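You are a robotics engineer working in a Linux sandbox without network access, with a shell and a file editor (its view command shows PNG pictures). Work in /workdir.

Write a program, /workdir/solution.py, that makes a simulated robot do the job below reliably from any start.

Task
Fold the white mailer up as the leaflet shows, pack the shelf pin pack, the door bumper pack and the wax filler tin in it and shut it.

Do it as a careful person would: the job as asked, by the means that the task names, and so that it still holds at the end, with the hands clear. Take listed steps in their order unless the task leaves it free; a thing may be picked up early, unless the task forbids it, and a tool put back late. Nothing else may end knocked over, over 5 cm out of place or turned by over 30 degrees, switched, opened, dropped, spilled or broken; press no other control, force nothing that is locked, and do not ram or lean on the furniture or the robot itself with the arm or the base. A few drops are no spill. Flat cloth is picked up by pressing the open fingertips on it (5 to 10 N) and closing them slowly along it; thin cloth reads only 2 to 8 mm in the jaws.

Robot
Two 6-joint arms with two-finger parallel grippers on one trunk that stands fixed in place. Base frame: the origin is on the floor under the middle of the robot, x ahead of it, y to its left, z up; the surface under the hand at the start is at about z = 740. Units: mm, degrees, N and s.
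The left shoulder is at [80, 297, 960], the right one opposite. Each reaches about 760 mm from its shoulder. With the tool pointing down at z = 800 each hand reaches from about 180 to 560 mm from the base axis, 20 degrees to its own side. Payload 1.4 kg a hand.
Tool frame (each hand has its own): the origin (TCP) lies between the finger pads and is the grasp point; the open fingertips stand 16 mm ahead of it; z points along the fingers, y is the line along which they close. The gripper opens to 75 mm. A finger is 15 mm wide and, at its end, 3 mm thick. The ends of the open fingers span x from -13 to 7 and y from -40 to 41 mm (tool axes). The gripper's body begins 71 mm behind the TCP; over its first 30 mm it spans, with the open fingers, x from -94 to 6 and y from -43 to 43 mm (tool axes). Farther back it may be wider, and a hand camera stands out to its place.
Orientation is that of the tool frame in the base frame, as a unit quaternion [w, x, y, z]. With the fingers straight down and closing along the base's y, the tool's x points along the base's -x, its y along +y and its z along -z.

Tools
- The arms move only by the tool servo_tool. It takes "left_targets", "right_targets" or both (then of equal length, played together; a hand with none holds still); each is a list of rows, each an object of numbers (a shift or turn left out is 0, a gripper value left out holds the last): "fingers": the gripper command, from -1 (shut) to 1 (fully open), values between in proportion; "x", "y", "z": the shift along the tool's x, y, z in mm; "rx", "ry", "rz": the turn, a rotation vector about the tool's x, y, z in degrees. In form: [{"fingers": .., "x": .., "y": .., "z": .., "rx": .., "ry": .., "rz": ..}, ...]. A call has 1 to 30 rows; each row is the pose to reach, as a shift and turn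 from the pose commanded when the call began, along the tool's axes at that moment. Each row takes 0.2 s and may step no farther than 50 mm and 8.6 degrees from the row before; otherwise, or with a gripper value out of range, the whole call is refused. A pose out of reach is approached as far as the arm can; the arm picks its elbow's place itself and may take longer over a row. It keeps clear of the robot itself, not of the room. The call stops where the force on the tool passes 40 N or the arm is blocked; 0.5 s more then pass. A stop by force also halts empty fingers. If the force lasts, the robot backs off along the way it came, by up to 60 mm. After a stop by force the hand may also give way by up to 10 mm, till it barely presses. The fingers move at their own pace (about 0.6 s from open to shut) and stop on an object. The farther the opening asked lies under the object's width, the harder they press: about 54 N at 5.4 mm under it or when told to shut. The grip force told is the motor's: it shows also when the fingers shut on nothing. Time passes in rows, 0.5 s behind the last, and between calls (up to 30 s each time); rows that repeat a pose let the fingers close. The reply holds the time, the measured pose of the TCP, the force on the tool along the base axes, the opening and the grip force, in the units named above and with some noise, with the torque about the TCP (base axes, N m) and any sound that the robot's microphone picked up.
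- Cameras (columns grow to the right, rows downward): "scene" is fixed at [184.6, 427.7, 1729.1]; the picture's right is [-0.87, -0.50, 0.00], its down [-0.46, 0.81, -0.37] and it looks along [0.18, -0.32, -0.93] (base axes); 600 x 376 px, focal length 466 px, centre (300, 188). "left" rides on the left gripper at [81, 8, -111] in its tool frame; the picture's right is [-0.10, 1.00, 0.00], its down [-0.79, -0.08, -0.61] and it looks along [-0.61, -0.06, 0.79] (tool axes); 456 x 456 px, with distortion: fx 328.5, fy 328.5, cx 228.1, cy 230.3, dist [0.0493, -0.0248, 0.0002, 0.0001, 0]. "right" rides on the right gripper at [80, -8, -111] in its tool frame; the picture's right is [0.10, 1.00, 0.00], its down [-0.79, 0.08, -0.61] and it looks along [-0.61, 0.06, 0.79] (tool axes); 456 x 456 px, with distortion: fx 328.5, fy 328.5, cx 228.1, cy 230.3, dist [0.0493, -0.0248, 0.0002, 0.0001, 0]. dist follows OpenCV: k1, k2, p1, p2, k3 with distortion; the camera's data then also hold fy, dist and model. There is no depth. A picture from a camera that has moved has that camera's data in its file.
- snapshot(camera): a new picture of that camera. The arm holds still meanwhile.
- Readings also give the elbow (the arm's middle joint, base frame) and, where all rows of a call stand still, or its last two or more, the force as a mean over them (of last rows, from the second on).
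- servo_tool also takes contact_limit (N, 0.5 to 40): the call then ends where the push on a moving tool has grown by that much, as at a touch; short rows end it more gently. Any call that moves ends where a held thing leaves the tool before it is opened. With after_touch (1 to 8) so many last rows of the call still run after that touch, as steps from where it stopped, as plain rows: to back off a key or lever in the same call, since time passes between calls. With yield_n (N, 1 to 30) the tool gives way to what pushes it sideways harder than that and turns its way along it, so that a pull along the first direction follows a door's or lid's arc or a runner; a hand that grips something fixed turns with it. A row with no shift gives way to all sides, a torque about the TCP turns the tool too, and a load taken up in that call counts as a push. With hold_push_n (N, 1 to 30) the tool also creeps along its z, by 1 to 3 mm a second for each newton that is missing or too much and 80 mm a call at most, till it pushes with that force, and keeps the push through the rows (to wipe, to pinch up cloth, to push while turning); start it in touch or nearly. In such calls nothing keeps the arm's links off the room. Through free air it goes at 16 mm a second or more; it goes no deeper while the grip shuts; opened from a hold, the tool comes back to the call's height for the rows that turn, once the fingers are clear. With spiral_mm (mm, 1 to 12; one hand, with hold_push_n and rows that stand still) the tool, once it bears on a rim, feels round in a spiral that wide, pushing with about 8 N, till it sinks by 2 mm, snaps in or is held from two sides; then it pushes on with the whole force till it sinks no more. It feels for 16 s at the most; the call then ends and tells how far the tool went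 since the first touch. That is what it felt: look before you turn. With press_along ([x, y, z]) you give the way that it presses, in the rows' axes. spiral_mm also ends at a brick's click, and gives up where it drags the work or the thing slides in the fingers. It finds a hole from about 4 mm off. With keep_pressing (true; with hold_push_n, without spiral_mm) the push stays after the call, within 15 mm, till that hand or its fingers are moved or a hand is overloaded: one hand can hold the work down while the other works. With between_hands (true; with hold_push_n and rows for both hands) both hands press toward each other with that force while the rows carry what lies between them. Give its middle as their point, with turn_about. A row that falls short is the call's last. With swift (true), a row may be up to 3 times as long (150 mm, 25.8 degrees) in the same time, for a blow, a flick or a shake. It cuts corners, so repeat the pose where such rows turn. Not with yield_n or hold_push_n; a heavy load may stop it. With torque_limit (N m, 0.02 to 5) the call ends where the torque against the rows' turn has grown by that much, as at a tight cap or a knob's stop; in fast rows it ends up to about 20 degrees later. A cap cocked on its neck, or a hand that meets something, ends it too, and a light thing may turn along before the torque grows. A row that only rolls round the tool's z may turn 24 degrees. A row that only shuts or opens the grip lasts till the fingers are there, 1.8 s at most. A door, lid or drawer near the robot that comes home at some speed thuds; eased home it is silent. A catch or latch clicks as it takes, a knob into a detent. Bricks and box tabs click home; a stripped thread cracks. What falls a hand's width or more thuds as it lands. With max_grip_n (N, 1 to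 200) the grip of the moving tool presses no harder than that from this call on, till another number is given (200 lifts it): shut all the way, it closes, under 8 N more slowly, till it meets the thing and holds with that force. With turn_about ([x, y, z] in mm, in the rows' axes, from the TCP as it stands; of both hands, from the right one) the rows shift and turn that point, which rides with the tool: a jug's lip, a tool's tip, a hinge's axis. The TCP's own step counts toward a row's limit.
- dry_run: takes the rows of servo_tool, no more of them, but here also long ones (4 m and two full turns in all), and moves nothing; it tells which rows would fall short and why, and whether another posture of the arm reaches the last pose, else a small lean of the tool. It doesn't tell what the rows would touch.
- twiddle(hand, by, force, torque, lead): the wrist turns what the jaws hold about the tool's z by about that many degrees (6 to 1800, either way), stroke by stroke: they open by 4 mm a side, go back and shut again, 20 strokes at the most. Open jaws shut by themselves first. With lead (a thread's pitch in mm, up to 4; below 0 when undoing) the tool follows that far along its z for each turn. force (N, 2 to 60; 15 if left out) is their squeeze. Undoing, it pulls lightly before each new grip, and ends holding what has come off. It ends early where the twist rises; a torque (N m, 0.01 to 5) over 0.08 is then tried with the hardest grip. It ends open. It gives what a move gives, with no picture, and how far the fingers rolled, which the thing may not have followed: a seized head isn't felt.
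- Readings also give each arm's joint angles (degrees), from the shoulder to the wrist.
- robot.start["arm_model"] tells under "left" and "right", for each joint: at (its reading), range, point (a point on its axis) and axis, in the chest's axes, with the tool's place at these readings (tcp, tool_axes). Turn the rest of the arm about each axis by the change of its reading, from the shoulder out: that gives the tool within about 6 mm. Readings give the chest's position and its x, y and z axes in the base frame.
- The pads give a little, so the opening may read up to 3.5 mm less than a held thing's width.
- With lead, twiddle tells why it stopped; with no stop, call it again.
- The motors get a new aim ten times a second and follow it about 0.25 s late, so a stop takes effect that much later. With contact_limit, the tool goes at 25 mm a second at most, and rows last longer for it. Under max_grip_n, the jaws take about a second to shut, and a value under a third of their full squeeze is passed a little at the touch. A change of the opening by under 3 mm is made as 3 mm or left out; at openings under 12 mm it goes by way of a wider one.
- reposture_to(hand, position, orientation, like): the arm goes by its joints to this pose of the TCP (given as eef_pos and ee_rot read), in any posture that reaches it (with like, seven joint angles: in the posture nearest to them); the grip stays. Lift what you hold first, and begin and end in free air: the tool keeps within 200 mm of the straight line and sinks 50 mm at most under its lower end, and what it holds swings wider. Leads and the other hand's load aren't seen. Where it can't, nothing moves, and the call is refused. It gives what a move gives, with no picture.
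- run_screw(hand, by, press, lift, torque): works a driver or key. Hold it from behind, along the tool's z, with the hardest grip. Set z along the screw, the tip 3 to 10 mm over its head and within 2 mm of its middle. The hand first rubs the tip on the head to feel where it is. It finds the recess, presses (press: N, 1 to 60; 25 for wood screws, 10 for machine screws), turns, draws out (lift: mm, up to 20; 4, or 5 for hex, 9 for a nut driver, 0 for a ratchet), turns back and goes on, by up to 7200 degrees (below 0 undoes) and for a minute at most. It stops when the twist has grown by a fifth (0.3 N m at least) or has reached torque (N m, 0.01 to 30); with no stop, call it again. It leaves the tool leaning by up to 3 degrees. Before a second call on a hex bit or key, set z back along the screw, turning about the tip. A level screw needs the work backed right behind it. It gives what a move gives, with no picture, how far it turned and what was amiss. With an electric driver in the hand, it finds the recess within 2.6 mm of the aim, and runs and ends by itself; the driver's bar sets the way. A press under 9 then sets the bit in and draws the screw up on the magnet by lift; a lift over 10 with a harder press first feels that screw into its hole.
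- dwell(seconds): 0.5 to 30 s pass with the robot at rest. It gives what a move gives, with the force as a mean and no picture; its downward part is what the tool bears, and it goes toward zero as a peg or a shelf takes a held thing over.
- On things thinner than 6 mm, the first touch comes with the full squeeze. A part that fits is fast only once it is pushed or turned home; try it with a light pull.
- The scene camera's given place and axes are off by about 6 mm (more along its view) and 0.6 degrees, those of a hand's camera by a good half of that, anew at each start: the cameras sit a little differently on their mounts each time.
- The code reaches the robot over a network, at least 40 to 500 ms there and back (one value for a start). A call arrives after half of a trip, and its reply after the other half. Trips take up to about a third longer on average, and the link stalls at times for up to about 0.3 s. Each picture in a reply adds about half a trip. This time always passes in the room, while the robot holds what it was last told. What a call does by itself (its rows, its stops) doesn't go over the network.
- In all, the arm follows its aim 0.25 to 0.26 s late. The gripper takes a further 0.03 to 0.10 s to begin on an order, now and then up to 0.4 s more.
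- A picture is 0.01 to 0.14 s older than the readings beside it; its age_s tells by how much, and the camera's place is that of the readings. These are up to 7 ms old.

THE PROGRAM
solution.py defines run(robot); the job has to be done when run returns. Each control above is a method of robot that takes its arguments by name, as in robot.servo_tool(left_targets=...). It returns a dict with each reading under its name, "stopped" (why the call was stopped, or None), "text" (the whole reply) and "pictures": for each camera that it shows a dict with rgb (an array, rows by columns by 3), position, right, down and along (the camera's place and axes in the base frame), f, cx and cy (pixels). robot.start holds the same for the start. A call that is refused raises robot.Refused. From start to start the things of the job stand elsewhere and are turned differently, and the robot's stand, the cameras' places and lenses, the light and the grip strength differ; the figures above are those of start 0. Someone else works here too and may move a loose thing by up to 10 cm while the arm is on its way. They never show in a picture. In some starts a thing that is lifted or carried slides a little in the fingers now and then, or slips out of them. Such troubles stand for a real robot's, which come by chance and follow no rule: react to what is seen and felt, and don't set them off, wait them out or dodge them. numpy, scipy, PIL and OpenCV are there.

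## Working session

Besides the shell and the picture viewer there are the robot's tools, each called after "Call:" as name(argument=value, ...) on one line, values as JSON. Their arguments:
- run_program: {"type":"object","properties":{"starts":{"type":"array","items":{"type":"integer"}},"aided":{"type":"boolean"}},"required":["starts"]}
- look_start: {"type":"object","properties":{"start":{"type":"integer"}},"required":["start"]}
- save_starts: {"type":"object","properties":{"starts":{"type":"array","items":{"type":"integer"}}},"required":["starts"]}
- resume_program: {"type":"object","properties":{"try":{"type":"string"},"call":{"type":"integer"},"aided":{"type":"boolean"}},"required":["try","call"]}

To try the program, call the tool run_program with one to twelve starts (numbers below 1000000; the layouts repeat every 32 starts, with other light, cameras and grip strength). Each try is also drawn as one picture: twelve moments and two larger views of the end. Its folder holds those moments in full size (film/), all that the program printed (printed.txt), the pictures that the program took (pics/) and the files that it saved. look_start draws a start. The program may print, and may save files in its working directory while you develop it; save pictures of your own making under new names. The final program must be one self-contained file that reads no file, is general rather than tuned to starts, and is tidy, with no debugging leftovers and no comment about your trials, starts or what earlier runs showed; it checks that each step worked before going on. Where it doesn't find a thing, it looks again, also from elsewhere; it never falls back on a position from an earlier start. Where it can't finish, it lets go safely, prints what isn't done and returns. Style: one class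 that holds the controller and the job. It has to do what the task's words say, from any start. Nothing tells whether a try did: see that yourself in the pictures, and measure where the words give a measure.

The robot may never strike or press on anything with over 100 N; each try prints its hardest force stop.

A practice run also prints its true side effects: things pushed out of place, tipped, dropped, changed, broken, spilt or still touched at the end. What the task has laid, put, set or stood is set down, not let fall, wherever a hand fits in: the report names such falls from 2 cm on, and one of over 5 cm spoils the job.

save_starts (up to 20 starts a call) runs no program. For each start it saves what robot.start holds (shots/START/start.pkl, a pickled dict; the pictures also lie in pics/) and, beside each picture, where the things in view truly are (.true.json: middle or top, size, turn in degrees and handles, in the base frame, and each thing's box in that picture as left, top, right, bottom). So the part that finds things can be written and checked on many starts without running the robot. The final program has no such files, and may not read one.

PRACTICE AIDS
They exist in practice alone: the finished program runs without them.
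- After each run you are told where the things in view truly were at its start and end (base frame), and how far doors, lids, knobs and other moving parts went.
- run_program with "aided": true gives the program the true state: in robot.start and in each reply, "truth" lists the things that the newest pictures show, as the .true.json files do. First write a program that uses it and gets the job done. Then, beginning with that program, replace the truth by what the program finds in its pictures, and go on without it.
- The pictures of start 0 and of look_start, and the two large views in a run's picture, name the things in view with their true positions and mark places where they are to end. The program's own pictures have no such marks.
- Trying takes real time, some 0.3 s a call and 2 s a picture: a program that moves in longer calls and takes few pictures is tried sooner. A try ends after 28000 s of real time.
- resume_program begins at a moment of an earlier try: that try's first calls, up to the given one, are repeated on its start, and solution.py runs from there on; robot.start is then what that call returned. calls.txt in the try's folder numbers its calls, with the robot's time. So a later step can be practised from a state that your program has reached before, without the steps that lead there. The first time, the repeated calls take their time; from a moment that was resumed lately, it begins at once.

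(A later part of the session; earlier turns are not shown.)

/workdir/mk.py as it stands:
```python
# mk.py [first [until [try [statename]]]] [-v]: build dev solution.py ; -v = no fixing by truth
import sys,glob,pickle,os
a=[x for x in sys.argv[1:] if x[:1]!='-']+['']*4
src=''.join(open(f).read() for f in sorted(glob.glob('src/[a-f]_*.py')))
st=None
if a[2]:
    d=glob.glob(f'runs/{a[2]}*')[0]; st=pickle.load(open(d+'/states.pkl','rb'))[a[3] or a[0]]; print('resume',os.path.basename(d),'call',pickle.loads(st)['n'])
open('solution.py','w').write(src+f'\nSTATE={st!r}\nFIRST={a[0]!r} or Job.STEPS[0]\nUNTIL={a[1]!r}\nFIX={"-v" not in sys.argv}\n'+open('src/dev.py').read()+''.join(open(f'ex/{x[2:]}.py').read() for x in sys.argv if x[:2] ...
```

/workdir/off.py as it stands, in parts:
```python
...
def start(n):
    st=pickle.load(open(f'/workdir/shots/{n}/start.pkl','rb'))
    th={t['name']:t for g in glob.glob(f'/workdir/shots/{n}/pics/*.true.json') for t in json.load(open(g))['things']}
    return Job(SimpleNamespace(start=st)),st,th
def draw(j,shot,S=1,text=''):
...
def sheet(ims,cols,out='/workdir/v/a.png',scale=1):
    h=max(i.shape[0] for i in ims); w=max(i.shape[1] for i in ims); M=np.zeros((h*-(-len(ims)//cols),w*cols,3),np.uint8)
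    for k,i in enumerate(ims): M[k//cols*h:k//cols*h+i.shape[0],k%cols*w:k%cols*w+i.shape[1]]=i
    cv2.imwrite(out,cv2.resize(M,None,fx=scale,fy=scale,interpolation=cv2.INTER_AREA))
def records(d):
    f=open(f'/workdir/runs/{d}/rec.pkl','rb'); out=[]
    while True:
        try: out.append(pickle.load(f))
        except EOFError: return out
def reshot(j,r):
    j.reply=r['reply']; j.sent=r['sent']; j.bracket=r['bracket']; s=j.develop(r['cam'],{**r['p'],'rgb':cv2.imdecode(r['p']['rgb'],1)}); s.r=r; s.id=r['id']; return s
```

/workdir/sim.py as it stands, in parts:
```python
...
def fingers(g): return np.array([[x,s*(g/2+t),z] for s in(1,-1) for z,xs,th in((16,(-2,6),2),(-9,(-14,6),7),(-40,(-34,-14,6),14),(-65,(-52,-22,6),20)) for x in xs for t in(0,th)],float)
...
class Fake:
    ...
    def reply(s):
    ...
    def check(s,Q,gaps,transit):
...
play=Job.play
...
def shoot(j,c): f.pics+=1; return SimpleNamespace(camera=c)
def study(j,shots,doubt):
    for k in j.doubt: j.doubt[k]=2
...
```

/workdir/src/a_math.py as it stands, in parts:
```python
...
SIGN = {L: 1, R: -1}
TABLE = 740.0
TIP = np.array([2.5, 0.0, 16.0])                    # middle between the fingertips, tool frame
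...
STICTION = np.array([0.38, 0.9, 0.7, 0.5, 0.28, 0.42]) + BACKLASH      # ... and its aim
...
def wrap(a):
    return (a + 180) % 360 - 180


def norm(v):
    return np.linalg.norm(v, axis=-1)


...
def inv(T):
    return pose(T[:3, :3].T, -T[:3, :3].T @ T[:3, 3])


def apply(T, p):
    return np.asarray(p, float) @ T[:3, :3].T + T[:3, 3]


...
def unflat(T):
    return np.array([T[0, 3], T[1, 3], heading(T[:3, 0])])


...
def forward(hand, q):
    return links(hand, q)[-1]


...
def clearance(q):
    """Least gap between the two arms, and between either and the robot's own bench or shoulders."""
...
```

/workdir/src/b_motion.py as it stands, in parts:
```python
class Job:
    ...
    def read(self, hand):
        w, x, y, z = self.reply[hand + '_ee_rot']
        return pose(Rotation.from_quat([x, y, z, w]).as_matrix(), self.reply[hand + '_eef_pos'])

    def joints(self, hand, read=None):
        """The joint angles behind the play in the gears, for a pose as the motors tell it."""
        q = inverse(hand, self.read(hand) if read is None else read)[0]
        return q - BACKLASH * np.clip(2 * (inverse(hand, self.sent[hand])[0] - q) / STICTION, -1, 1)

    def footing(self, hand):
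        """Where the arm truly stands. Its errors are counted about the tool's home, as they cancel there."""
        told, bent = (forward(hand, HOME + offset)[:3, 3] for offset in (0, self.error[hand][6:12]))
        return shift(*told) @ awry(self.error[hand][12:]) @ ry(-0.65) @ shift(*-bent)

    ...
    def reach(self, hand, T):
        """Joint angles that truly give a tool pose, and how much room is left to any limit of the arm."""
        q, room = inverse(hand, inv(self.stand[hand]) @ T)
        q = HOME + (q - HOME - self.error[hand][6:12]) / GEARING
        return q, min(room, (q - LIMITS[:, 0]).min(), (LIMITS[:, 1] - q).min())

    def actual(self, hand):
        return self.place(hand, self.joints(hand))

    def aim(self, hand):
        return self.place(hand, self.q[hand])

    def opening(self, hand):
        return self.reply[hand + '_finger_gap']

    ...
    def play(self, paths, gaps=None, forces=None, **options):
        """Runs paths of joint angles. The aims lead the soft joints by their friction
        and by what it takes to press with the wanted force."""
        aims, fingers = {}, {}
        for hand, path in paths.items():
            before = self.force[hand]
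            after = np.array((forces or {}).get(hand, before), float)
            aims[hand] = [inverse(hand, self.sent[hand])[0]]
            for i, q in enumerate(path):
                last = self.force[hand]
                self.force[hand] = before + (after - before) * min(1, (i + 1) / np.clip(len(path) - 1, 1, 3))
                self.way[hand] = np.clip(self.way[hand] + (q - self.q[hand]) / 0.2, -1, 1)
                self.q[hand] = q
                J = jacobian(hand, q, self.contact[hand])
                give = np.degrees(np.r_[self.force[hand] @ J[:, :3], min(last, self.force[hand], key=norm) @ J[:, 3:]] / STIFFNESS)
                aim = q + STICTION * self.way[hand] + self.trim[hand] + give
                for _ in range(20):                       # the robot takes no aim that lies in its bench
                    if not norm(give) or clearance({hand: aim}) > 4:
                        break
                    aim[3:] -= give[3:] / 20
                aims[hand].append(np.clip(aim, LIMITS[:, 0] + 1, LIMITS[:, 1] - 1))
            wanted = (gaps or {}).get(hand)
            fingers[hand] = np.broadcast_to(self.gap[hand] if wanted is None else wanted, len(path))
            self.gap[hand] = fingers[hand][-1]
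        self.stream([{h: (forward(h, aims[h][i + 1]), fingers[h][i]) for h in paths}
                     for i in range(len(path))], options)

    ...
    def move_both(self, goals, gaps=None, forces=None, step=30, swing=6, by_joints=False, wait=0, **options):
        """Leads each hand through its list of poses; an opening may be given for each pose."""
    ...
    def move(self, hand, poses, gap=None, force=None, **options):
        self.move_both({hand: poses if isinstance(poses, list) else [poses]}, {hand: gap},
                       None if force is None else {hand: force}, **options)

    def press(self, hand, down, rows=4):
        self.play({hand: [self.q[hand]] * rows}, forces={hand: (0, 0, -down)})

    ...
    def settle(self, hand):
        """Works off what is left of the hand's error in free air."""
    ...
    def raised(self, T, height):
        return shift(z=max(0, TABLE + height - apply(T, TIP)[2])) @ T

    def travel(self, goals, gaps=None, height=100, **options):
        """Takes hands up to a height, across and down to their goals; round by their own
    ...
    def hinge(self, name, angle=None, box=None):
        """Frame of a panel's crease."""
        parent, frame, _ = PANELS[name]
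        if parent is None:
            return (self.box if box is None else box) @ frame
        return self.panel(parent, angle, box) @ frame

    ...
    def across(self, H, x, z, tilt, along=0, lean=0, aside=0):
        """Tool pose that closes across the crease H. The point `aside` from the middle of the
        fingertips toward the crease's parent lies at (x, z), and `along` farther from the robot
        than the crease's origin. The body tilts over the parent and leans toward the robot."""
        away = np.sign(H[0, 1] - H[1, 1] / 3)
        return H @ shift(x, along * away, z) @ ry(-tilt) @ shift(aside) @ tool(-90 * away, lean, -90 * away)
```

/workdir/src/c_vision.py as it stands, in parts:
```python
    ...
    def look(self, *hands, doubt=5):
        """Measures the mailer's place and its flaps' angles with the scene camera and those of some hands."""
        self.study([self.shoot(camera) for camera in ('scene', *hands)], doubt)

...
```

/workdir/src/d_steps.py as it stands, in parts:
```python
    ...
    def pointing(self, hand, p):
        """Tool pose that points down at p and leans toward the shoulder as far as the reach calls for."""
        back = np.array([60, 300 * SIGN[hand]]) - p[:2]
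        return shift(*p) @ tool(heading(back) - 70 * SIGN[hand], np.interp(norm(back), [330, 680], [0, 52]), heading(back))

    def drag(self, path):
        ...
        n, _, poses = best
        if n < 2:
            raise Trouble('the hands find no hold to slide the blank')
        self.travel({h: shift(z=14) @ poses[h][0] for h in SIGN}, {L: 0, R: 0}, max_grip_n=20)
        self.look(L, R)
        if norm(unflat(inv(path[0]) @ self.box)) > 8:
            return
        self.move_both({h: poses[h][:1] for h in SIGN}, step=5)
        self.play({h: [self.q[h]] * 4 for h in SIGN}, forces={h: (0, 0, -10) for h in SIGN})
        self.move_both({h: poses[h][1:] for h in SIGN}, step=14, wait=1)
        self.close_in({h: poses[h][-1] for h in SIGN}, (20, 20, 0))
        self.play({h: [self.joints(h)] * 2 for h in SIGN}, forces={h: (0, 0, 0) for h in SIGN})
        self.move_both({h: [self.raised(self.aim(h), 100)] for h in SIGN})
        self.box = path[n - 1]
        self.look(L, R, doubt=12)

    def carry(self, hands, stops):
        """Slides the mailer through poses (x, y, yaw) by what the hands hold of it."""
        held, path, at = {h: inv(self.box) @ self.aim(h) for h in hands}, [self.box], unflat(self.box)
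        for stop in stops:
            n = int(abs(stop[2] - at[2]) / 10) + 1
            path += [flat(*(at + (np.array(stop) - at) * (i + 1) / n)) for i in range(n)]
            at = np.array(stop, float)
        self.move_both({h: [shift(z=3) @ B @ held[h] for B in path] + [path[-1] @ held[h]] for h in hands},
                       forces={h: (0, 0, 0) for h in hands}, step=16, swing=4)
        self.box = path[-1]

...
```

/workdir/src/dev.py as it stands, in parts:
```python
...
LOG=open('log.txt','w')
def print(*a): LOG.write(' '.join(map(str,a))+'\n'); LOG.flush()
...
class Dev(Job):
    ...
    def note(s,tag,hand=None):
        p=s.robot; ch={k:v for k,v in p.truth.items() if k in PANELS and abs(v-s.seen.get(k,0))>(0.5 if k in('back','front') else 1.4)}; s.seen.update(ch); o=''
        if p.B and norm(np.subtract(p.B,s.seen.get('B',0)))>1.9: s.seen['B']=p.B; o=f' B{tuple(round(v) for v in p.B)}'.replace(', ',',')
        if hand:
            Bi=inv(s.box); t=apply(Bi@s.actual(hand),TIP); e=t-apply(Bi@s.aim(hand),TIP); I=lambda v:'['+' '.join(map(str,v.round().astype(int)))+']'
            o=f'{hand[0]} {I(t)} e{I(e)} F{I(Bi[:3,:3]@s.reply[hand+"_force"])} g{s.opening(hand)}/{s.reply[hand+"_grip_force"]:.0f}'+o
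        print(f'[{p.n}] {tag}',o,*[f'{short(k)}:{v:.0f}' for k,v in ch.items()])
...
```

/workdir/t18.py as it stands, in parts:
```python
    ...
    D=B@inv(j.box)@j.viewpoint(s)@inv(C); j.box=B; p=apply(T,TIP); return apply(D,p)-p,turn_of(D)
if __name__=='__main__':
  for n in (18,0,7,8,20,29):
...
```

View /workdir/runs/051_start61/film.png

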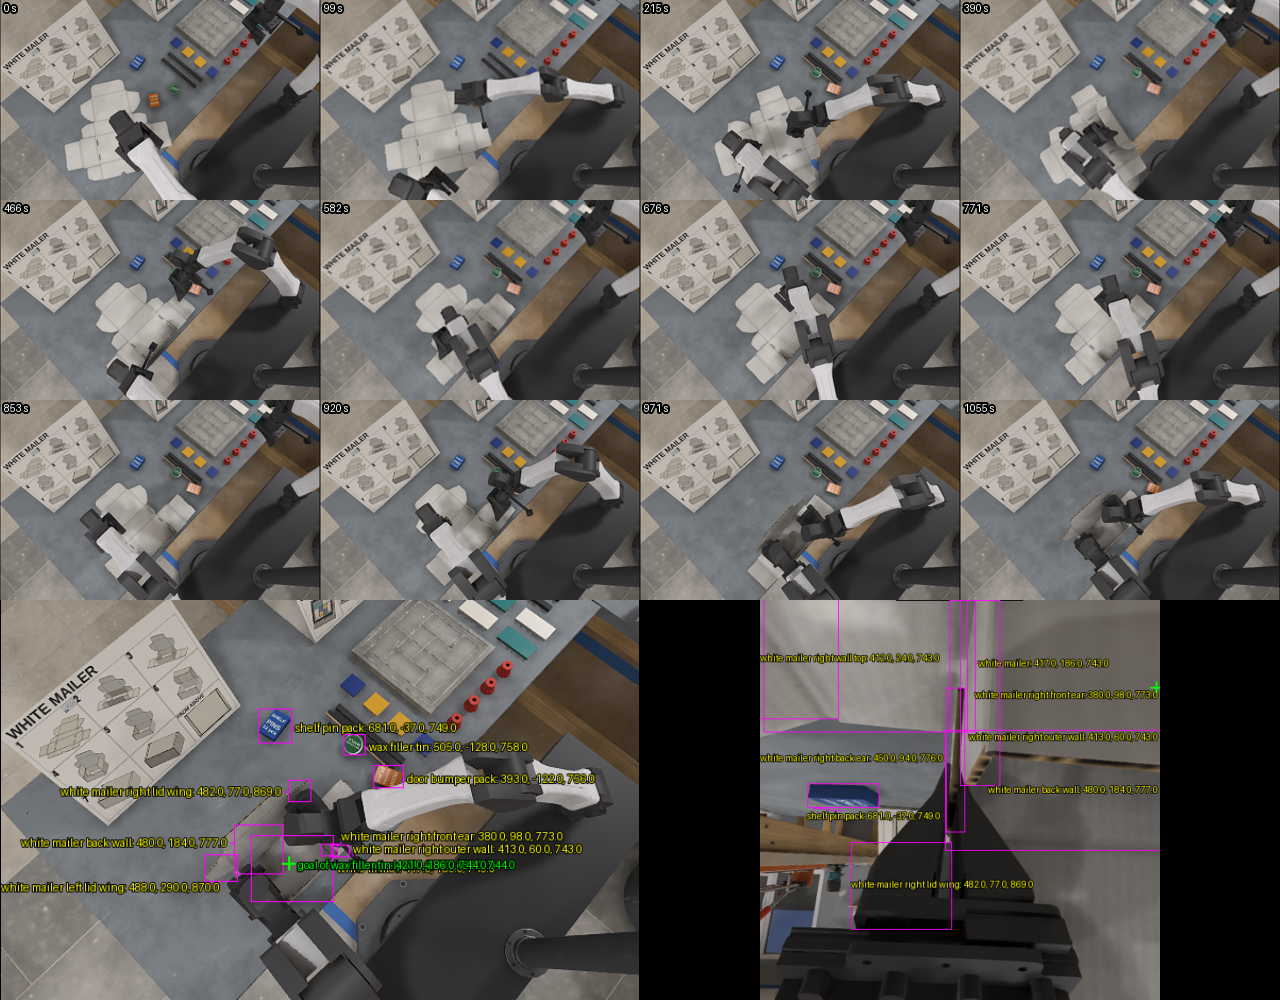

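```bash
cd /workdir && python3 - <<'E'
p='src/b_motion.py'; s=open(p).read()
old=s[s.index("                aim = q + STICTION"):s.index("                aims[hand].append(")]
new='''                aim = q + STICTION * self.way[hand] + self.trim[hand] + give
                for _ in range(20 if norm(give) else 0):  # the robot takes no aim in its bench or far from the tool
                    far = norm((forward(hand, aim) - forward(hand, q))[:3, 3]) > 128
                    if not far and clearance({hand: aim}) > 4:
                        break
                    aim -= give / 20 * ([far] * 3 + [1] * 3)
'''
s=s.replace(old,new).replace("* ([far] * 3 + [1] * 3)","* np.repeat([far, 1], 3)")
open(p,'w').write(s)
p='src/d_steps.py'; s=open(p).read()
old=s[s.index("        self.play({h: [self.q[h]] * 4 for h in SIGN}, forces={h: (0, 0, -10)"):s.index("    def carry(")]
new='''        self.play({h: [self.q[h]] * 4 for h in SIGN}, forces={h: (0, 0, -7) for h in SIGN})
        self.move_both({h: poses[h][1:] for h in SIGN}, step=14, wait=1)
        for _ in range(3):
            self.box = path[n - 1]
            self.look(doubt=14)
            self.note(f'dragged {n}/{len(path)} {unflat(path[n - 1])}', L)
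            self.note('dragged', R)
            lag = path[n - 1] @ inv(self.box)
            goals = {h: self.pointing(h, apply(lag @ self.aim(h), TIP)) for h in SIGN}
            q, room = zip(*(self.reach(h, goals[h]) for h in SIGN))
            if (abs(unflat(inv(self.box) @ path[n - 1])) < (10, 10, 5)).all() or min(room) < 5 or clearance(dict(zip(SIGN, q))) < 10:
                break
            self.move_both({h: [goals[h]] for h in SIGN}, step=14, wait=1)
        self.play({h: [self.joints(h)] * 2 for h in SIGN}, forces={h: (0, 0, 0) for h in SIGN})
        self.move_both({h: [self.raised(self.aim(h), 100)] for h in SIGN})
        self.look(L, R, doubt=12)

'''
s=s.replace(old,new)
open(p,'w').write(s)
E
cat > ex/p1.py <<'E'

def test_pinch(self, tag, hand='left', name='front', width=64.3, along=-35, lean=0, share=0, extra=0, first=16, last=10, down=16, old=False, top=16, t0=0):
    level=2; span=width+2; wide=min(74,span+7); log=[tag]
    def at(t, gap, height=0.0): return self.across(self.hinge(name), -3, 0.5 + height, t, along, lean, gap / 2)
    def tips():
        T = self.actual(hand)
        out = T[:3, 1] * np.sign(T[:3, 1] @ self.hinge(name)[:3, 0]) * self.opening(hand) / 2
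        return apply(T, TIP)[2] - out[2], apply(T, TIP)[2] + out[2]
    def xs():
        x=apply(inv(self.hinge(name))@self.actual(hand),TIP)[0]; g=self.opening(hand); return f'x{x-g/2:.1f}..{x+g/2:.1f}/{self.reply[hand+"_grip_force"]:.0f}N'
    def z(): a,b=tips(); return f'{a-TABLE:.1f},{b-TABLE:.1f}'
    self.contact[hand]=TIP
    self.move(hand, at(level, wide, 14), gap=wide, max_grip_n=first, force=(0,0,0))
    Job.study(self,[self.shoot(hand)],3)
    self.move(hand, at(level, wide, 7), step=12)
    self.settle(hand)
    self.move(hand, at(level, wide, -0.5), step=4)
    H = self.hinge(name)
    def point(share): self.contact[hand] = apply(inv(self.aim(hand)) @ H, [-3+share*wide, along * np.sign(H[0, 1]), 0])
    point(0); self.press(hand, down); crease=tips()[0]; log+=['A',z()]
    self.move(hand, at(-7, wide, 5), swing=3); table = tips()[1]; log+=['B',z()]
    level = np.degrees((table - crease) / wide)
    if old:
        for _ in range(3):
            self.move(hand, at(level, wide), swing=2); log+=[f'l{level:.1f}',z()]
            miss = 0.5 - (tips()[1] - tips()[0] - table + crease)
            if abs(miss) < 0.3: break
            level += np.degrees(miss / wide)
    else:
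        level=-2.5+extra; point(share); self.move(hand, at(level, wide), swing=2, wait=1); log+=[f'l{level:.1f}',z()]
    log+=[xs()]
    if first>last:
        self.move(hand, at(level, span - 2), gap=width - 4.5, wait=4); log+=['| sq',z(),xs()]
        self.fingers(hand, 0, 3, max_grip_n=last)
    else: self.move(hand, at(level, span - 2), gap=0, wait=6)
    log+=['|',z(),xs()]
    span = max(self.opening(hand) + 2, span - 8); point(0)
    for t in (level+5,top):
        self.move(hand, at(t, span), swing=4); log+=[f'| {self.robot.truth[name]:.0f}deg',z(),xs()]
    self.move(hand, at(0, wide), gap=75, force=(0, 0, -4), wait=1)
    print(*log)
def step_exp(s):
    for g in (15,9.8,9.8,9.8,15,10.5,10.5,13.2,9.8,9.8):
        s.fingers(R,g,3,max_grip_n=50); LOG.write(f'{g}:{s.opening(R)}/{s.reply["right_grip_force"]:.0f} ')
    print()
    s.travel({L:s.across(s.hinge('front'),-3,20,0,-35,0,36)})
    for tag,k in dict(old=dict(old=True),s25=dict(share=.25),s25f10=dict(share=.25,first=10),s45=dict(share=.45),s25big=dict(share=.25,first=22,last=16,down=24),s25f7=dict(share=.25,first=7,last=7),s45f10=dict(share=.45,first=10)).items():
        test_pinch(s,tag,**k)
Job.step_exp=step_exp; Job.STEPS=['calibrate','clear','turn','exp']
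E
python3 mk.py; python3 sim.py 7 8 20 | grep -E "^#|turn|File|Trouble"; python3 mk.py -xp1
```

```text
#7 ok calls 396 pics 136 time 859 fetch ['door']
#8 ok calls 387 pics 133 time 846 fetch []
#20 ok calls 387 pics 132 time 847 fetch []
```

Call:
run_program(starts=[32,39,45,52], aided=true)

```text
start 32: the program ran to its end; ended at 118 s after 87 calls; force stops 0; side effects: wj mailer is still touched; wj mailer left side is still touched; picture: runs/052_start32/film.png
truly, at the start (base frame, mm): white mailer middle [386.0, 249.0, 741.0], turned -96.0 degrees; shelf pin pack middle [338.0, -136.0, 749.0], turned 88.0 degrees; white mailer inside top [390.0, 249.0, 743.0], turned -96.0 degrees; door bumper pack middle [306.0, 1.0, 748.0], turned -98.0 degrees; wax filler tin middle [428.0, -44.0, 749.0], turned 5.0 degrees; white mailer front wall middle [293.0, 259.0, 741.0], turned to 0.0 degrees (shut 90.0, open 0.0); spin cap middle [270.0, -395.0, 755.0], turned 0.0 degrees; spin cap middle [270.0, -461.0, 755.0], turned 0.0 degrees; white mailer right front ear middle [281.0, 142.0, 741.0], turned to -0.0 degrees (shut 90.0, open 0.0); white mailer left front ear middle [306.0, 376.0, 741.0], turned to -0.0 degrees (shut 90.0, open 0.0); blue square tile middle [285.0, -300.0, 745.0], turned -90.0 degrees; white mailer right outer wall middle [373.0, 124.0, 741.0], turned to 0.0 degrees (shut 90.0, open 0.0); yellow square tile middle [363.0, -300.0, 745.0], turned -90.0 degrees; white mailer left outer wall middle [399.0, 375.0, 741.0], turned to 0.0 degrees (shut 90.0, open 0.0); white mailer right wall top middle [369.0, 88.0, 741.0], turned to 0.0 degrees (shut 90.0, open 0.0); white mailer back wall middle [479.0, 240.0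, 741.0], turned to -0.0 degrees (shut 90.0, open 0.0)
truly, at the end (base frame, mm): white mailer middle [415.0, 162.0, 741.0], turned -11.0 degrees; shelf pin pack middle [338.0, -136.0, 749.0], turned 88.0 degrees; white mailer inside top [416.0, 166.0, 743.0], turned -11.0 degrees; door bumper pack middle [466.0, -130.0, 748.0], turned -67.0 degrees; wax filler tin middle [406.0, -129.0, 749.0], turned -3.0 degrees; white mailer left outer wall middle [291.0, 186.0, 741.0], turned to -0.0 degrees (shut 90.0, open 0.0); white mailer left wall top middle [256.0, 193.0, 741.0], turned to 0.1 degrees (shut 90.0, open 0.0); white mailer right outer wall middle [538.0, 138.0, 742.0], turned to 0.0 degrees (shut 90.0, open 0.0); white mailer left inner wall middle [221.0, 200.0, 742.0], turned to 0.0 degrees (shut 90.0, open 0.0); white mailer left back ear middle [317.0, 275.0, 742.0], turned to 0.0 degrees (shut 90.0, open 0.0); white mailer right front ear middle [513.0, 49.0, 742.0], turned to 0.0 degrees (shut 90.0, open 0.0); white mailer right wall top middle [574.0, 131.0, 742.0], turned to 0.0 degrees (shut 90.0, open 0.0); white mailer front wall middle [397.0, 70.0, 742.0], turned to 0.0 degrees (shut 90.0, open 0.0); white mailer left front ear middle [282.0, 93.0, 742.0], turned to 0.0 degrees (shut 90.0, open 0.0); white mailer right inner wall middle [608.0, 125.0, 742.0], turned to -0.0 degrees (shut 90.0, open 0.0); white mailer right back ear middle [548.0, 231.0, 742.0], turned to 0.1 degrees (shut 90.0, open 0.0)
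truly, parts that move: white mailer front wall turns from 90 (shut) to 0 (open) degrees: 0 at the start, 0 to 0 on the way, 0 at the end; white mailer right front ear turns from 90 (shut) to 0 (open) degrees: -0 at the start, -0 to -0 on the way, 0 at the end; white mailer left front ear turns from 90 (shut) to 0 (open) degrees: -0 at the start, -0 to -0 on the way, 0 at the end; white mailer right outer wall turns from 90 (shut) to 0 (open) degrees: 0 at the start, 0 to 0 on the way, 0 at the end; white mailer left outer wall turns from 90 (shut) to 0 (open) degrees: 0 at the start, 0 to 0 on the way, -0 at the end; white mailer right wall top turns from 90 (shut) to 0 (open) degrees: 0 at the start, 0 to 0 on the way, 0 at the end; white mailer back wall turns from 90 (shut) to 0 (open) degrees: -0 at the start, -0 to -0 on the way, 0 at the end; white mailer left wall top turns from 90 (shut) to 0 (open) degrees: 0 at the start, 0 to 0.1 on the way, 0.1 at the end

start 39: the program ran to its end; ended at 184 s after 116 calls; force stops 0; side effects: none; picture: runs/052_start39/film.png
truly, at the start (base frame, mm): white mailer middle [521.0, 139.0, 741.0], turned 40.0 degrees; shelf pin pack middle [424.0, -130.0, 749.0], turned 85.0 degrees; white mailer inside top [518.0, 142.0, 743.0], turned 40.0 degrees; door bumper pack middle [589.0, -86.0, 748.0], turned -136.0 degrees; wax filler tin middle [267.0, -66.0, 749.0], turned 30.0 degrees; spin cap middle [320.0, -461.0, 755.0], turned 0.0 degrees; spin cap middle [320.0, -395.0, 755.0], turned 0.0 degrees; white mailer left lid wing middle [319.0, 215.0, 741.0], turned to 0.0 degrees (shut 90.0, open 0.0); white mailer left back ear middle [371.0, 135.0, 741.0], turned to 0.0 degrees (shut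 90.0, open 0.0); white mailer left wall top middle [396.0, 36.0, 741.0], turned to 0.0 degrees (shut 90.0, open 0.0); white mailer left outer wall middle [423.0, 58.0, 741.0], turned to 0.0 degrees (shut 90.0, open 0.0); white mailer left inner wall middle [369.0, 13.0, 741.0], turned to 0.0 degrees (shut 90.0, open 0.0); white mailer lid middle [402.0, 282.0, 741.0], turned to -0.0 degrees (shut 90.0, open 0.0); blue square tile middle [335.0, -300.0, 745.0], turned -90.0 degrees; white mailer back wall middle [461.0, 211.0, 741.0], turned to -0.0 degrees (shut 90.0, open 0.0); white mailer tuck flap middle [345.0, 351.0, 741.0], turned to -0.0 degrees (shut 90.0, open 0.0)
truly, at the end (base frame, mm): white mailer middle [425.0, 157.0, 742.0], turned 3.0 degrees; shelf pin pack middle [424.0, -130.0, 749.0], turned 85.0 degrees; white mailer inside top [425.0, 161.0, 743.0], turned 3.0 degrees; door bumper pack middle [589.0, -86.0, 748.0], turned -136.0 degrees; wax filler tin middle [267.0, -66.0, 749.0], turned 30.0 degrees; white mailer front wall middle [431.0, 64.0, 744.0], turned to 4.5 degrees (shut 90.0, open 0.0); white mailer left front ear middle [313.0, 58.0, 744.0], turned to 0.0 degrees (shut 90.0, open 0.0); white mailer left outer wall middle [299.0, 150.0, 742.0], turned to 0.2 degrees (shut 90.0, open 0.0); white mailer left wall top middle [263.0, 148.0, 742.0], turned to -0.0 degrees (shut 90.0, open 0.0); white mailer right front ear middle [548.0, 72.0, 744.0], turned to 0.0 degrees (shut 90.0, open 0.0); white mailer left inner wall middle [228.0, 146.0, 742.0], turned to -0.0 degrees (shut 90.0, open 0.0); white mailer back wall middle [420.0, 251.0, 742.0], turned to -0.0 degrees (shut 90.0, open 0.0); white mailer right outer wall middle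 [551.0, 164.0, 742.0], turned to 0.1 degrees (shut 90.0, open 0.0); white mailer left back ear middle [302.0, 243.0, 742.0], turned to 0.0 degrees (shut 90.0, open 0.0); spin cap middle [320.0, -395.0, 755.0], turned 0.0 degrees; spin cap middle [320.0, -461.0, 755.0], turned 0.0 degrees
truly, parts that move: white mailer left lid wing turns from 90 (shut) to 0 (open) degrees: 0 at the start, 0 to 0.1 on the way, 0.1 at the end; white mailer left back ear turns from 90 (shut) to 0 (open) degrees: 0 at the start, 0 to 0.1 on the way, 0 at the end; white mailer left wall top turns from 90 (shut) to 0 (open) degrees: 0 at the start, 0 to 0 on the way, -0 at the end; white mailer left outer wall turns from 90 (shut) to 0 (open) degrees: 0 at the start, 0 to 0.2 on the way, 0.2 at the end; white mailer left inner wall turns from 90 (shut) to 0 (open) degrees: 0 at the start, 0 to 0 on the way, -0 at the end; white mailer lid turns from 90 (shut) to 0 (open) degrees: -0 at the start, -0 to -0 on the way, 0 at the end; white mailer back wall turns from 90 (shut) to 0 (open) degrees: -0 at the start, -0 to -0 on the way, -0 at the end; white mailer tuck flap turns from 90 (shut) to 0 (open) degrees: -0 at the start, -0 to -0 on the way, 0 at the end

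start 45: the program ran to its end; ended at 80 s after 49 calls; force stops 0; side effects: wj mailer front is still touched; picture: runs/052_start45/film.png
truly, at the start (base frame, mm): white mailer middle [445.0, 102.0, 741.0], turned -90.0 degrees; shelf pin pack middle [454.0, -191.0, 749.0], turned 59.0 degrees; white mailer inside top [449.0, 102.0, 743.0], turned -90.0 degrees; door bumper pack middle [672.0, -137.0, 748.0], turned 171.0 degrees; wax filler tin middle [756.0, -98.0, 749.0], turned 145.0 degrees; white mailer front wall middle [352.0, 102.0, 741.0], turned to 0.0 degrees (shut 90.0, open 0.0); white mailer right front ear middle [353.0, -16.0, 741.0], turned to -0.0 degrees (shut 90.0, open 0.0); white mailer left front ear middle [352.0, 219.0, 741.0], turned to -0.0 degrees (shut 90.0, open 0.0); white mailer right outer wall middle [446.0, -24.0, 741.0], turned to 0.0 degrees (shut 90.0, open 0.0); white mailer left outer wall middle [445.0, 228.0, 741.0], turned to 0.0 degrees (shut 90.0, open 0.0); white mailer right inner wall middle [446.0, -95.0, 741.0], turned to 0.0 degrees (shut 90.0, open 0.0); white mailer right wall top middle [446.0, -60.0, 741.0], turned to 0.0 degrees (shut 90.0, open 0.0); white mailer left wall top middle [445.0, 264.0, 741.0], turned to 0.0 degrees (shut 90.0, open 0.0); white mailer back wall middle [539.0, 102.0, 741.0], turned to -0.0 degrees (shut 90.0, open 0.0); white mailer left inner wall middle [444.0, 299.0, 741.0], turned to 0.0 degrees (shut 90.0, open 0.0); white mailer right back ear middle [538.0, -15.0, 741.0], turned to 0.0 degrees (shut 90.0, open 0.0)
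truly, at the end (base frame, mm): white mailer middle [449.0, 166.0, 742.0], turned -33.0 degrees; shelf pin pack middle [454.0, -191.0, 749.0], turned 59.0 degrees; white mailer inside top [451.0, 170.0, 743.0], turned -33.0 degrees; door bumper pack middle [672.0, -137.0, 748.0], turned 171.0 degrees; wax filler tin middle [756.0, -98.0, 749.0], turned 145.0 degrees; white mailer left front ear middle [300.0, 152.0, 742.0], turned to 0.0 degrees (shut 90.0, open 0.0); white mailer left outer wall middle [343.0, 234.0, 741.0], turned to -0.7 degrees (shut 90.0, open 0.0); white mailer left wall top middle [313.0, 254.0, 741.0], turned to 0.1 degrees (shut 90.0, open 0.0); white mailer right front ear middle [497.0, 25.0, 742.0], turned to 0.1 degrees (shut 90.0, open 0.0); white mailer front wall middle [398.0, 87.0, 741.0], turned to 0.3 degrees (shut 90.0, open 0.0); white mailer left inner wall middle [283.0, 273.0, 741.0], turned to 0.0 degrees (shut 90.0, open 0.0); white mailer right outer wall middle [555.0, 98.0, 742.0], turned to 0.1 degrees (shut 90.0, open 0.0); white mailer right wall top middle [585.0, 79.0, 742.0], turned to -0.0 degrees (shut 90.0, open 0.0); white mailer left back ear middle [400.0, 308.0, 742.0], turned to 0.0 degrees (shut 90.0, open 0.0); white mailer right inner wall middle [615.0, 60.0, 742.0], turned to 0.0 degrees (shut 90.0, open 0.0); white mailer right back ear middle [598.0, 181.0, 742.0], turned to 0.0 degrees (shut 90.0, open 0.0)
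truly, parts that move: white mailer front wall turns from 90 (shut) to 0 (open) degrees: 0 at the start, -0.1 to 0.3 on the way, 0.3 at the end; white mailer right front ear turns from 90 (shut) to 0 (open) degrees: -0 at the start, -0 to 0.1 on the way, 0.1 at the end; white mailer left front ear turns from 90 (shut) to 0 (open) degrees: -0 at the start, -0 to -0 on the way, 0 at the end; white mailer right outer wall turns from 90 (shut) to 0 (open) degrees: 0 at the start, 0 to 0.1 on the way, 0.1 at the end; white mailer left outer wall turns from 90 (shut) to 0 (open) degrees: 0 at the start, -0.7 to 0 on the way, -0.7 at the end; white mailer right inner wall turns from 90 (shut) to 0 (open) degrees: 0 at the start, 0 to 0 on the way, 0 at the end; white mailer right wall top turns from 90 (shut) to 0 (open) degrees: 0 at the start, 0 to 0 on the way, -0 at the end; white mailer left wall top turns from 90 (shut) to 0 (open) degrees: 0 at the start, 0 to 0.1 on the way, 0.1 at the end

start 52: the program ran to its end; ended at 87 s after 48 calls; force stops 0; side effects: wj mailer right back ear is still touched; wj mailer right side is still touched; wj mailer left side is still touched; picture: runs/052_start52/film.png
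truly, at the start (base frame, mm): white mailer middle [349.0, 124.0, 741.0], turned -113.0 degrees; shelf pin pack middle [578.0, -256.0, 749.0], turned -59.0 degrees; white mailer inside top [353.0, 123.0, 743.0], turned -113.0 degrees; door bumper pack middle [556.0, -160.0, 748.0], turned -69.0 degrees; wax filler tin middle [365.0, -166.0, 749.0], turned 169.0 degrees; black liner middle [400.0, -285.0, 747.0], turned 0.0 degrees; black liner middle [400.0, -330.0, 747.0], turned 0.0 degrees; white mailer front wall middle [263.0, 161.0, 741.0], turned to 0.0 degrees (shut 90.0, open 0.0); white mailer right front ear middle [218.0, 53.0, 741.0], turned to -0.0 degrees (shut 90.0, open 0.0); white mailer right outer wall middle [300.0, 9.0, 741.0], turned to 0.0 degrees (shut 90.0, open 0.0); white mailer right inner wall middle [272.0, -57.0, 741.0], turned to 0.0 degrees (shut 90.0, open 0.0); white mailer back wall middle [436.0, 87.0, 741.0], turned to -0.0 degrees (shut 90.0, open 0.0); yellow square tile middle [363.0, -400.0, 745.0], turned -90.0 degrees; white mailer left front ear middle [311.0, 269.0, 741.0], turned to -0.0 degrees (shut 90.0, open 0.0); blue square tile middle [285.0, -400.0, 745.0], turned -90.0 degrees; white mailer left outer wall middle [399.0, 240.0, 741.0], turned to 0.0 degrees (shut 90.0, open 0.0)
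truly, at the end (base frame, mm): white mailer middle [415.0, 164.0, 742.0], turned -33.0 degrees; shelf pin pack middle [578.0, -256.0, 749.0], turned -59.0 degrees; white mailer inside top [417.0, 168.0, 743.0], turned -33.0 degrees; door bumper pack middle [556.0, -160.0, 748.0], turned -69.0 degrees; wax filler tin middle [365.0, -166.0, 749.0], turned 169.0 degrees; white mailer left wall top middle [278.0, 251.0, 742.0], turned to 0.1 degrees (shut 90.0, open 0.0); white mailer left outer wall middle [309.0, 232.0, 741.0], turned to -0.0 degrees (shut 90.0, open 0.0); white mailer right back ear middle [564.0, 179.0, 741.0], turned to -0.0 degrees (shut 90.0, open 0.0); white mailer left inner wall middle [249.0, 270.0, 742.0], turned to 0.0 degrees (shut 90.0, open 0.0); white mailer right outer wall middle [521.0, 96.0, 742.0], turned to 0.0 degrees (shut 90.0, open 0.0); white mailer left front ear middle [266.0, 149.0, 742.0], turned to 0.0 degrees (shut 90.0, open 0.0); white mailer right wall top middle [551.0, 77.0, 742.0], turned to 0.4 degrees (shut 90.0, open 0.0); white mailer right inner wall middle [581.0, 58.0, 742.0], turned to 0.2 degrees (shut 90.0, open 0.0); white mailer back wall middle [465.0, 244.0, 742.0], turned to 0.0 degrees (shut 90.0, open 0.0); white mailer left back ear middle [366.0, 306.0, 742.0], turned to 0.0 degrees (shut 90.0, open 0.0); white mailer right lid wing middle [605.0, 265.0, 742.0], turned to 0.0 degrees (shut 90.0, open 0.0)
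truly, parts that move: white mailer front wall turns from 90 (shut) to 0 (open) degrees: 0 at the start, 0 to 0 on the way, 0 at the end; white mailer right front ear turns from 90 (shut) to 0 (open) degrees: -0 at the start, -0 to -0 on the way, 0 at the end; white mailer right outer wall turns from 90 (shut) to 0 (open) degrees: 0 at the start, 0 to 0 on the way, 0 at the end; white mailer right inner wall turns from 90 (shut) to 0 (open) degrees: 0 at the start, 0 to 0.2 on the way, 0.2 at the end; white mailer back wall turns from 90 (shut) to 0 (open) degrees: -0 at the start, -0 to -0 on the way, 0 at the end; white mailer left front ear turns from 90 (shut) to 0 (open) degrees: -0 at the start, -0 to -0 on the way, 0 at the end; white mailer left outer wall turns from 90 (shut) to 0 (open) degrees: 0 at the start, 0 to 0 on the way, -0 at the end; white mailer left inner wall turns from 90 (shut) to 0 (open) degrees: 0 at the start, 0 to 0 on the way, 0 at the end
```

```bash
cd /workdir; for n in 32 45 52; do echo "#### $n"; sed -n '/== turn/,$p' runs/052_start$n/log.txt | cut -c1-200; done; echo "#### 39"; sed -n '/== turn/,$p' runs/052_start39/log.txt | cut -c1-330
```

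```text
#### 32
== turn [71] t=98
[75] look drag 0.97 
[79] look drag 1.00  B(394,194,-39,0)
[79] dragged 13/13 [410. 150.  -5.] l [-99 102 0] e[15 10 -2] F[1 3 3] g0.0/0
[79] dragged r [85 -19 -1] e[-21 -1 -3] F[-3 -3 9] g0.0/42
[81] look drag 1.00  B(416,169,-14,0)
[81] dragged 13/13 [410. 150.  -5.] l [-122 50 0] e[8 -1 -2] F[3 1 2] g0.0/0
[81] dragged r [86 -17 0] e[-19 5 -2] F[-5 -3 10] g0.0/42
[83] look drag 1.00  B(415,162,-11,0)
[83] dragged 13/13 [410. 150.  -5.] l [-135 22 -1] e[4 0 -3] F[3 1 1] g0.0/0
[83] dragged r [86 -18 0] e[-16 9 -2] F[-2 2 6] g0.0/41
  File stream:473 < play:440 < move_both:504 < drag:1023 < step_turn:1296 < run:1719
Trouble('left hand out of reach, approached as far as the arm can: row 1 (row 1: the arm would meet the other arm; short by 9.0 mm and 2.0 degrees)')
[87] last l [-136 22 -1] e[0 0 0] F[3 1 3] g0.0/0
[87] last r [86 -17 1] e[-14 14 -1] F[0 5 5] g0.0/42
#### 45
== turn [37] t=52
[41] look drag 0.95 
[45] look drag 0.97  B(457,157,-48,0)
[45] dragged 15/15 [410. 150.  -5.] l [-131 -8 -1] e[9 3 -3] F[2 3 1] g0.0/0
[45] dragged r [65 -81 1] e[-13 -13 -1] F[-2 -5 11] g0.0/0
  [46] !! stopped in row 8 (left hand): the arm was blocked (hand on something o 
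  File stream:473 < play:440 < move_both:504 < drag:1023 < step_turn:1296 < run:1719
Trouble('stopped in row 8 (left hand): the arm was blocked (hand on something outside); the commanded pose is now the measured one')
[49] last l [-135 -83 -2] e[0 0 0] F[-1 -1 2] g0.0/0 B(449,166,-33,0)
[49] last r [72 -58 3] e[0 0 0] F[0 2 0] g0.0/0
#### 52
== turn [35] t=58
[39] look drag 0.97 
[44] look drag 0.99  B(416,165,-37,0)
[44] dragged 17/17 [410. 150.  -5.] l [-147 1 -2] e[7 1 -4] F[2 1 0] g0.0/10
[44] dragged r [108 69 2] e[16 -8 0] F[2 -6 10] g0.0/10
  File stream:473 < play:440 < move_both:504 < drag:1023 < step_turn:1296 < run:1719
Trouble('left hand out of reach, approached as far as the arm can: row 3 (row 3: the arm would meet the other arm; short by 6.0 mm and 2.0 degrees)')
[48] last l [-144 -31 -2] e[0 0 0] F[2 1 1] g0.0/9 B(415,164,-33,0)
[48] last r [100 76 2] e[61 -24 0] F[2 -6 9] g0.0/10
#### 39
== turn [40] t=66
[44] look drag 0.92 
[48] look drag 0.95  B(461,146,20,0)
[48] dragged 8/8 [410. 150.  -5.] l [-38 208 -1] e[-13 -10 -3] F[-2 -2 5] g0.0/0
[48] dragged r [-2 -25 1] e[2 2 -1] F[4 1 4] g0.0/0
[50] look drag 0.93  B(434,151,10,0)
[50] dragged 8/8 [410. 150.  -5.] l [-32 210 -1] e[-37 -14 -3] F[-5 -4 10] g0.0/0
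[50] dragged r [-28 -26 1] e[5 -7 -1] F[5 3 4] g0.0/0
[52] look drag 0.90  B(428,153,6,0)
[52] dragged 8/8 [410. 150.  -5.] l [-30 210 -1] e[-59 -12 -3] F[-7 -3 13] g0.0/0
[52] dragged r [-42 -25 1] e[12 -15 -1] F[5 1 4] g0.0/0
[58] look drag 0.95 e[ 2.2 -0.6 -1.2]  B(425,155,4,0)
== exp [59] t=99
15:14.9/0 9.8:9.9/0 9.8:9.9/0 9.8:9.9/0 15:14.9/0 10.5:9.9/0 10.5:9.9/0 13.2:13.0/0 9.8:9.9/0 9.8:9.9/0 
old A -0.5,1.4 B 4.2,-2.5 l-1.6 0.4,-0.7 l-1.9 -0.0,-1.7 x-2.2..71.0/0N | sq 0.0,-1.3 x-0.3..63.6/15N | 0.2,-0.8 x1.9..63.3/10N | 6deg 0.5,4.5 x1.3..62.7/10N | 18deg 0.5,17.2 x-1.3..60.1/9N
s25 A -0.5,2.4 B 3.4,-2.4 l-2.5 0.1,-1.6 x-0.6..74.1/0N | sq -0.2,-2.4 x0.7..63.6/14N | -0.2,-2.1 x1.6..63.6/12N | 7deg 0.3,3.6 x1.9..63.9/12N | 20deg 0.1,17.3 x-0.5..61.5/11N
s25f10 A -1.1,1.8 B 3.7,-2.7 l-2.5 0.1,-2.2 x-1.7..73.3/0N | -0.1,-2.1 x1.0..62.7/11N | 9deg 0.1,3.3 x1.1..62.8/11N | 22deg 0.4,17.1 x-1.6..60.1/11N
  File study:755 < test_pinch:1739 < step_exp:1773 < run:1719
Trouble('the mailer is not to be seen')
[116] last l [-46 -89 9] e[-11 6 -8] F[2 -2 -2] g74.7/0 B(425,157,3,0) front:4
[116] last r [-190 -541 199] e[-6 1 -1] F[0 0 0] g9.9/0
```

```bash
cd /workdir
cat > rp.py <<'E'
# replay recorded looks:  rp.py dir... [-dCALL,CALL draws]
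from off import *
def short(n): return ''.join(w[0] for w in n.split()) if ' ' in n else n
def load(d):
    j=start(0)[0]; rec=records(d); return j,{r['id']:r for r in rec if r['kind']=='shot'},[r for r in rec if r['kind']=='study'],[r for r in rec if r['kind']=='sight']
def setup(j,S,r):
    j.error={k:v.copy() for k,v in r['error'].items()}; j.stand={h:j.footing(h) for h in SIGN}; j.box=r['box']; j.angle=dict(r['angle']); j.doubt=dict(r.get('doubt',{}))
    return [reshot(j,S[i]) for i in r['ids']]
def replay(j,S,r,verbose=True):
    shots=setup(j,S,r); o=''; bad=False
    try: j.study(shots,r['arg'])
    except Trouble: o='LOST'; bad=True
    e=unflat(j.box)-r['B'][:3]-r['bias']; e[2]=wrap(e[2])
    if abs(e).max()>3.2: o+=f' e{e}'; bad=True
    for k in r['doubt']:
        d=j.angle[k]-r['truth'].get(k,np.nan)
        if abs(d)>max(3,j.doubt[k]) or (r['doubt'][k]>4 and j.doubt[k]>4 and k in r['truth']): o+=f' {short(k)}={j.angle[k]:.0f}({d:+.0f}~{j.doubt[k]:.0f})'; bad=True
    if bad and verbose: print(r['ids'][-1][0],r['who'],o)
    return shots,bad
if __name__=='__main__':
    dr=[int(c) for a in sys.argv if a[:2]=='-d' for c in a[2:].split(',')]; ims=[]
    for d in [a for a in sys.argv[1:] if a[0]!='-']:
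        j,S,T,_=load(d); print('#',d)
        for r in T:
            if r['bias'] is None or (dr and r['ids'][-1][0] not in dr) or not r['doubt']: continue
            shots,bad=replay(j,S,r)
            if dr: ims+=[draw(j,s,1,f'{s.id}') for s in shots[::-1]]
    if ims: sheet(ims,4,scale=.8 if len(ims)>2 else 1)
E
python3 rp.py 051_start61 -d211,237,241,325
```

```text
# 051_start61
211 stand_up  lfe=-22(-0~12) rfe=-2(+19~2)
241 twist_in  lfe=-0(+21~3)
325 pinch_up  front=84(-6~4)
```

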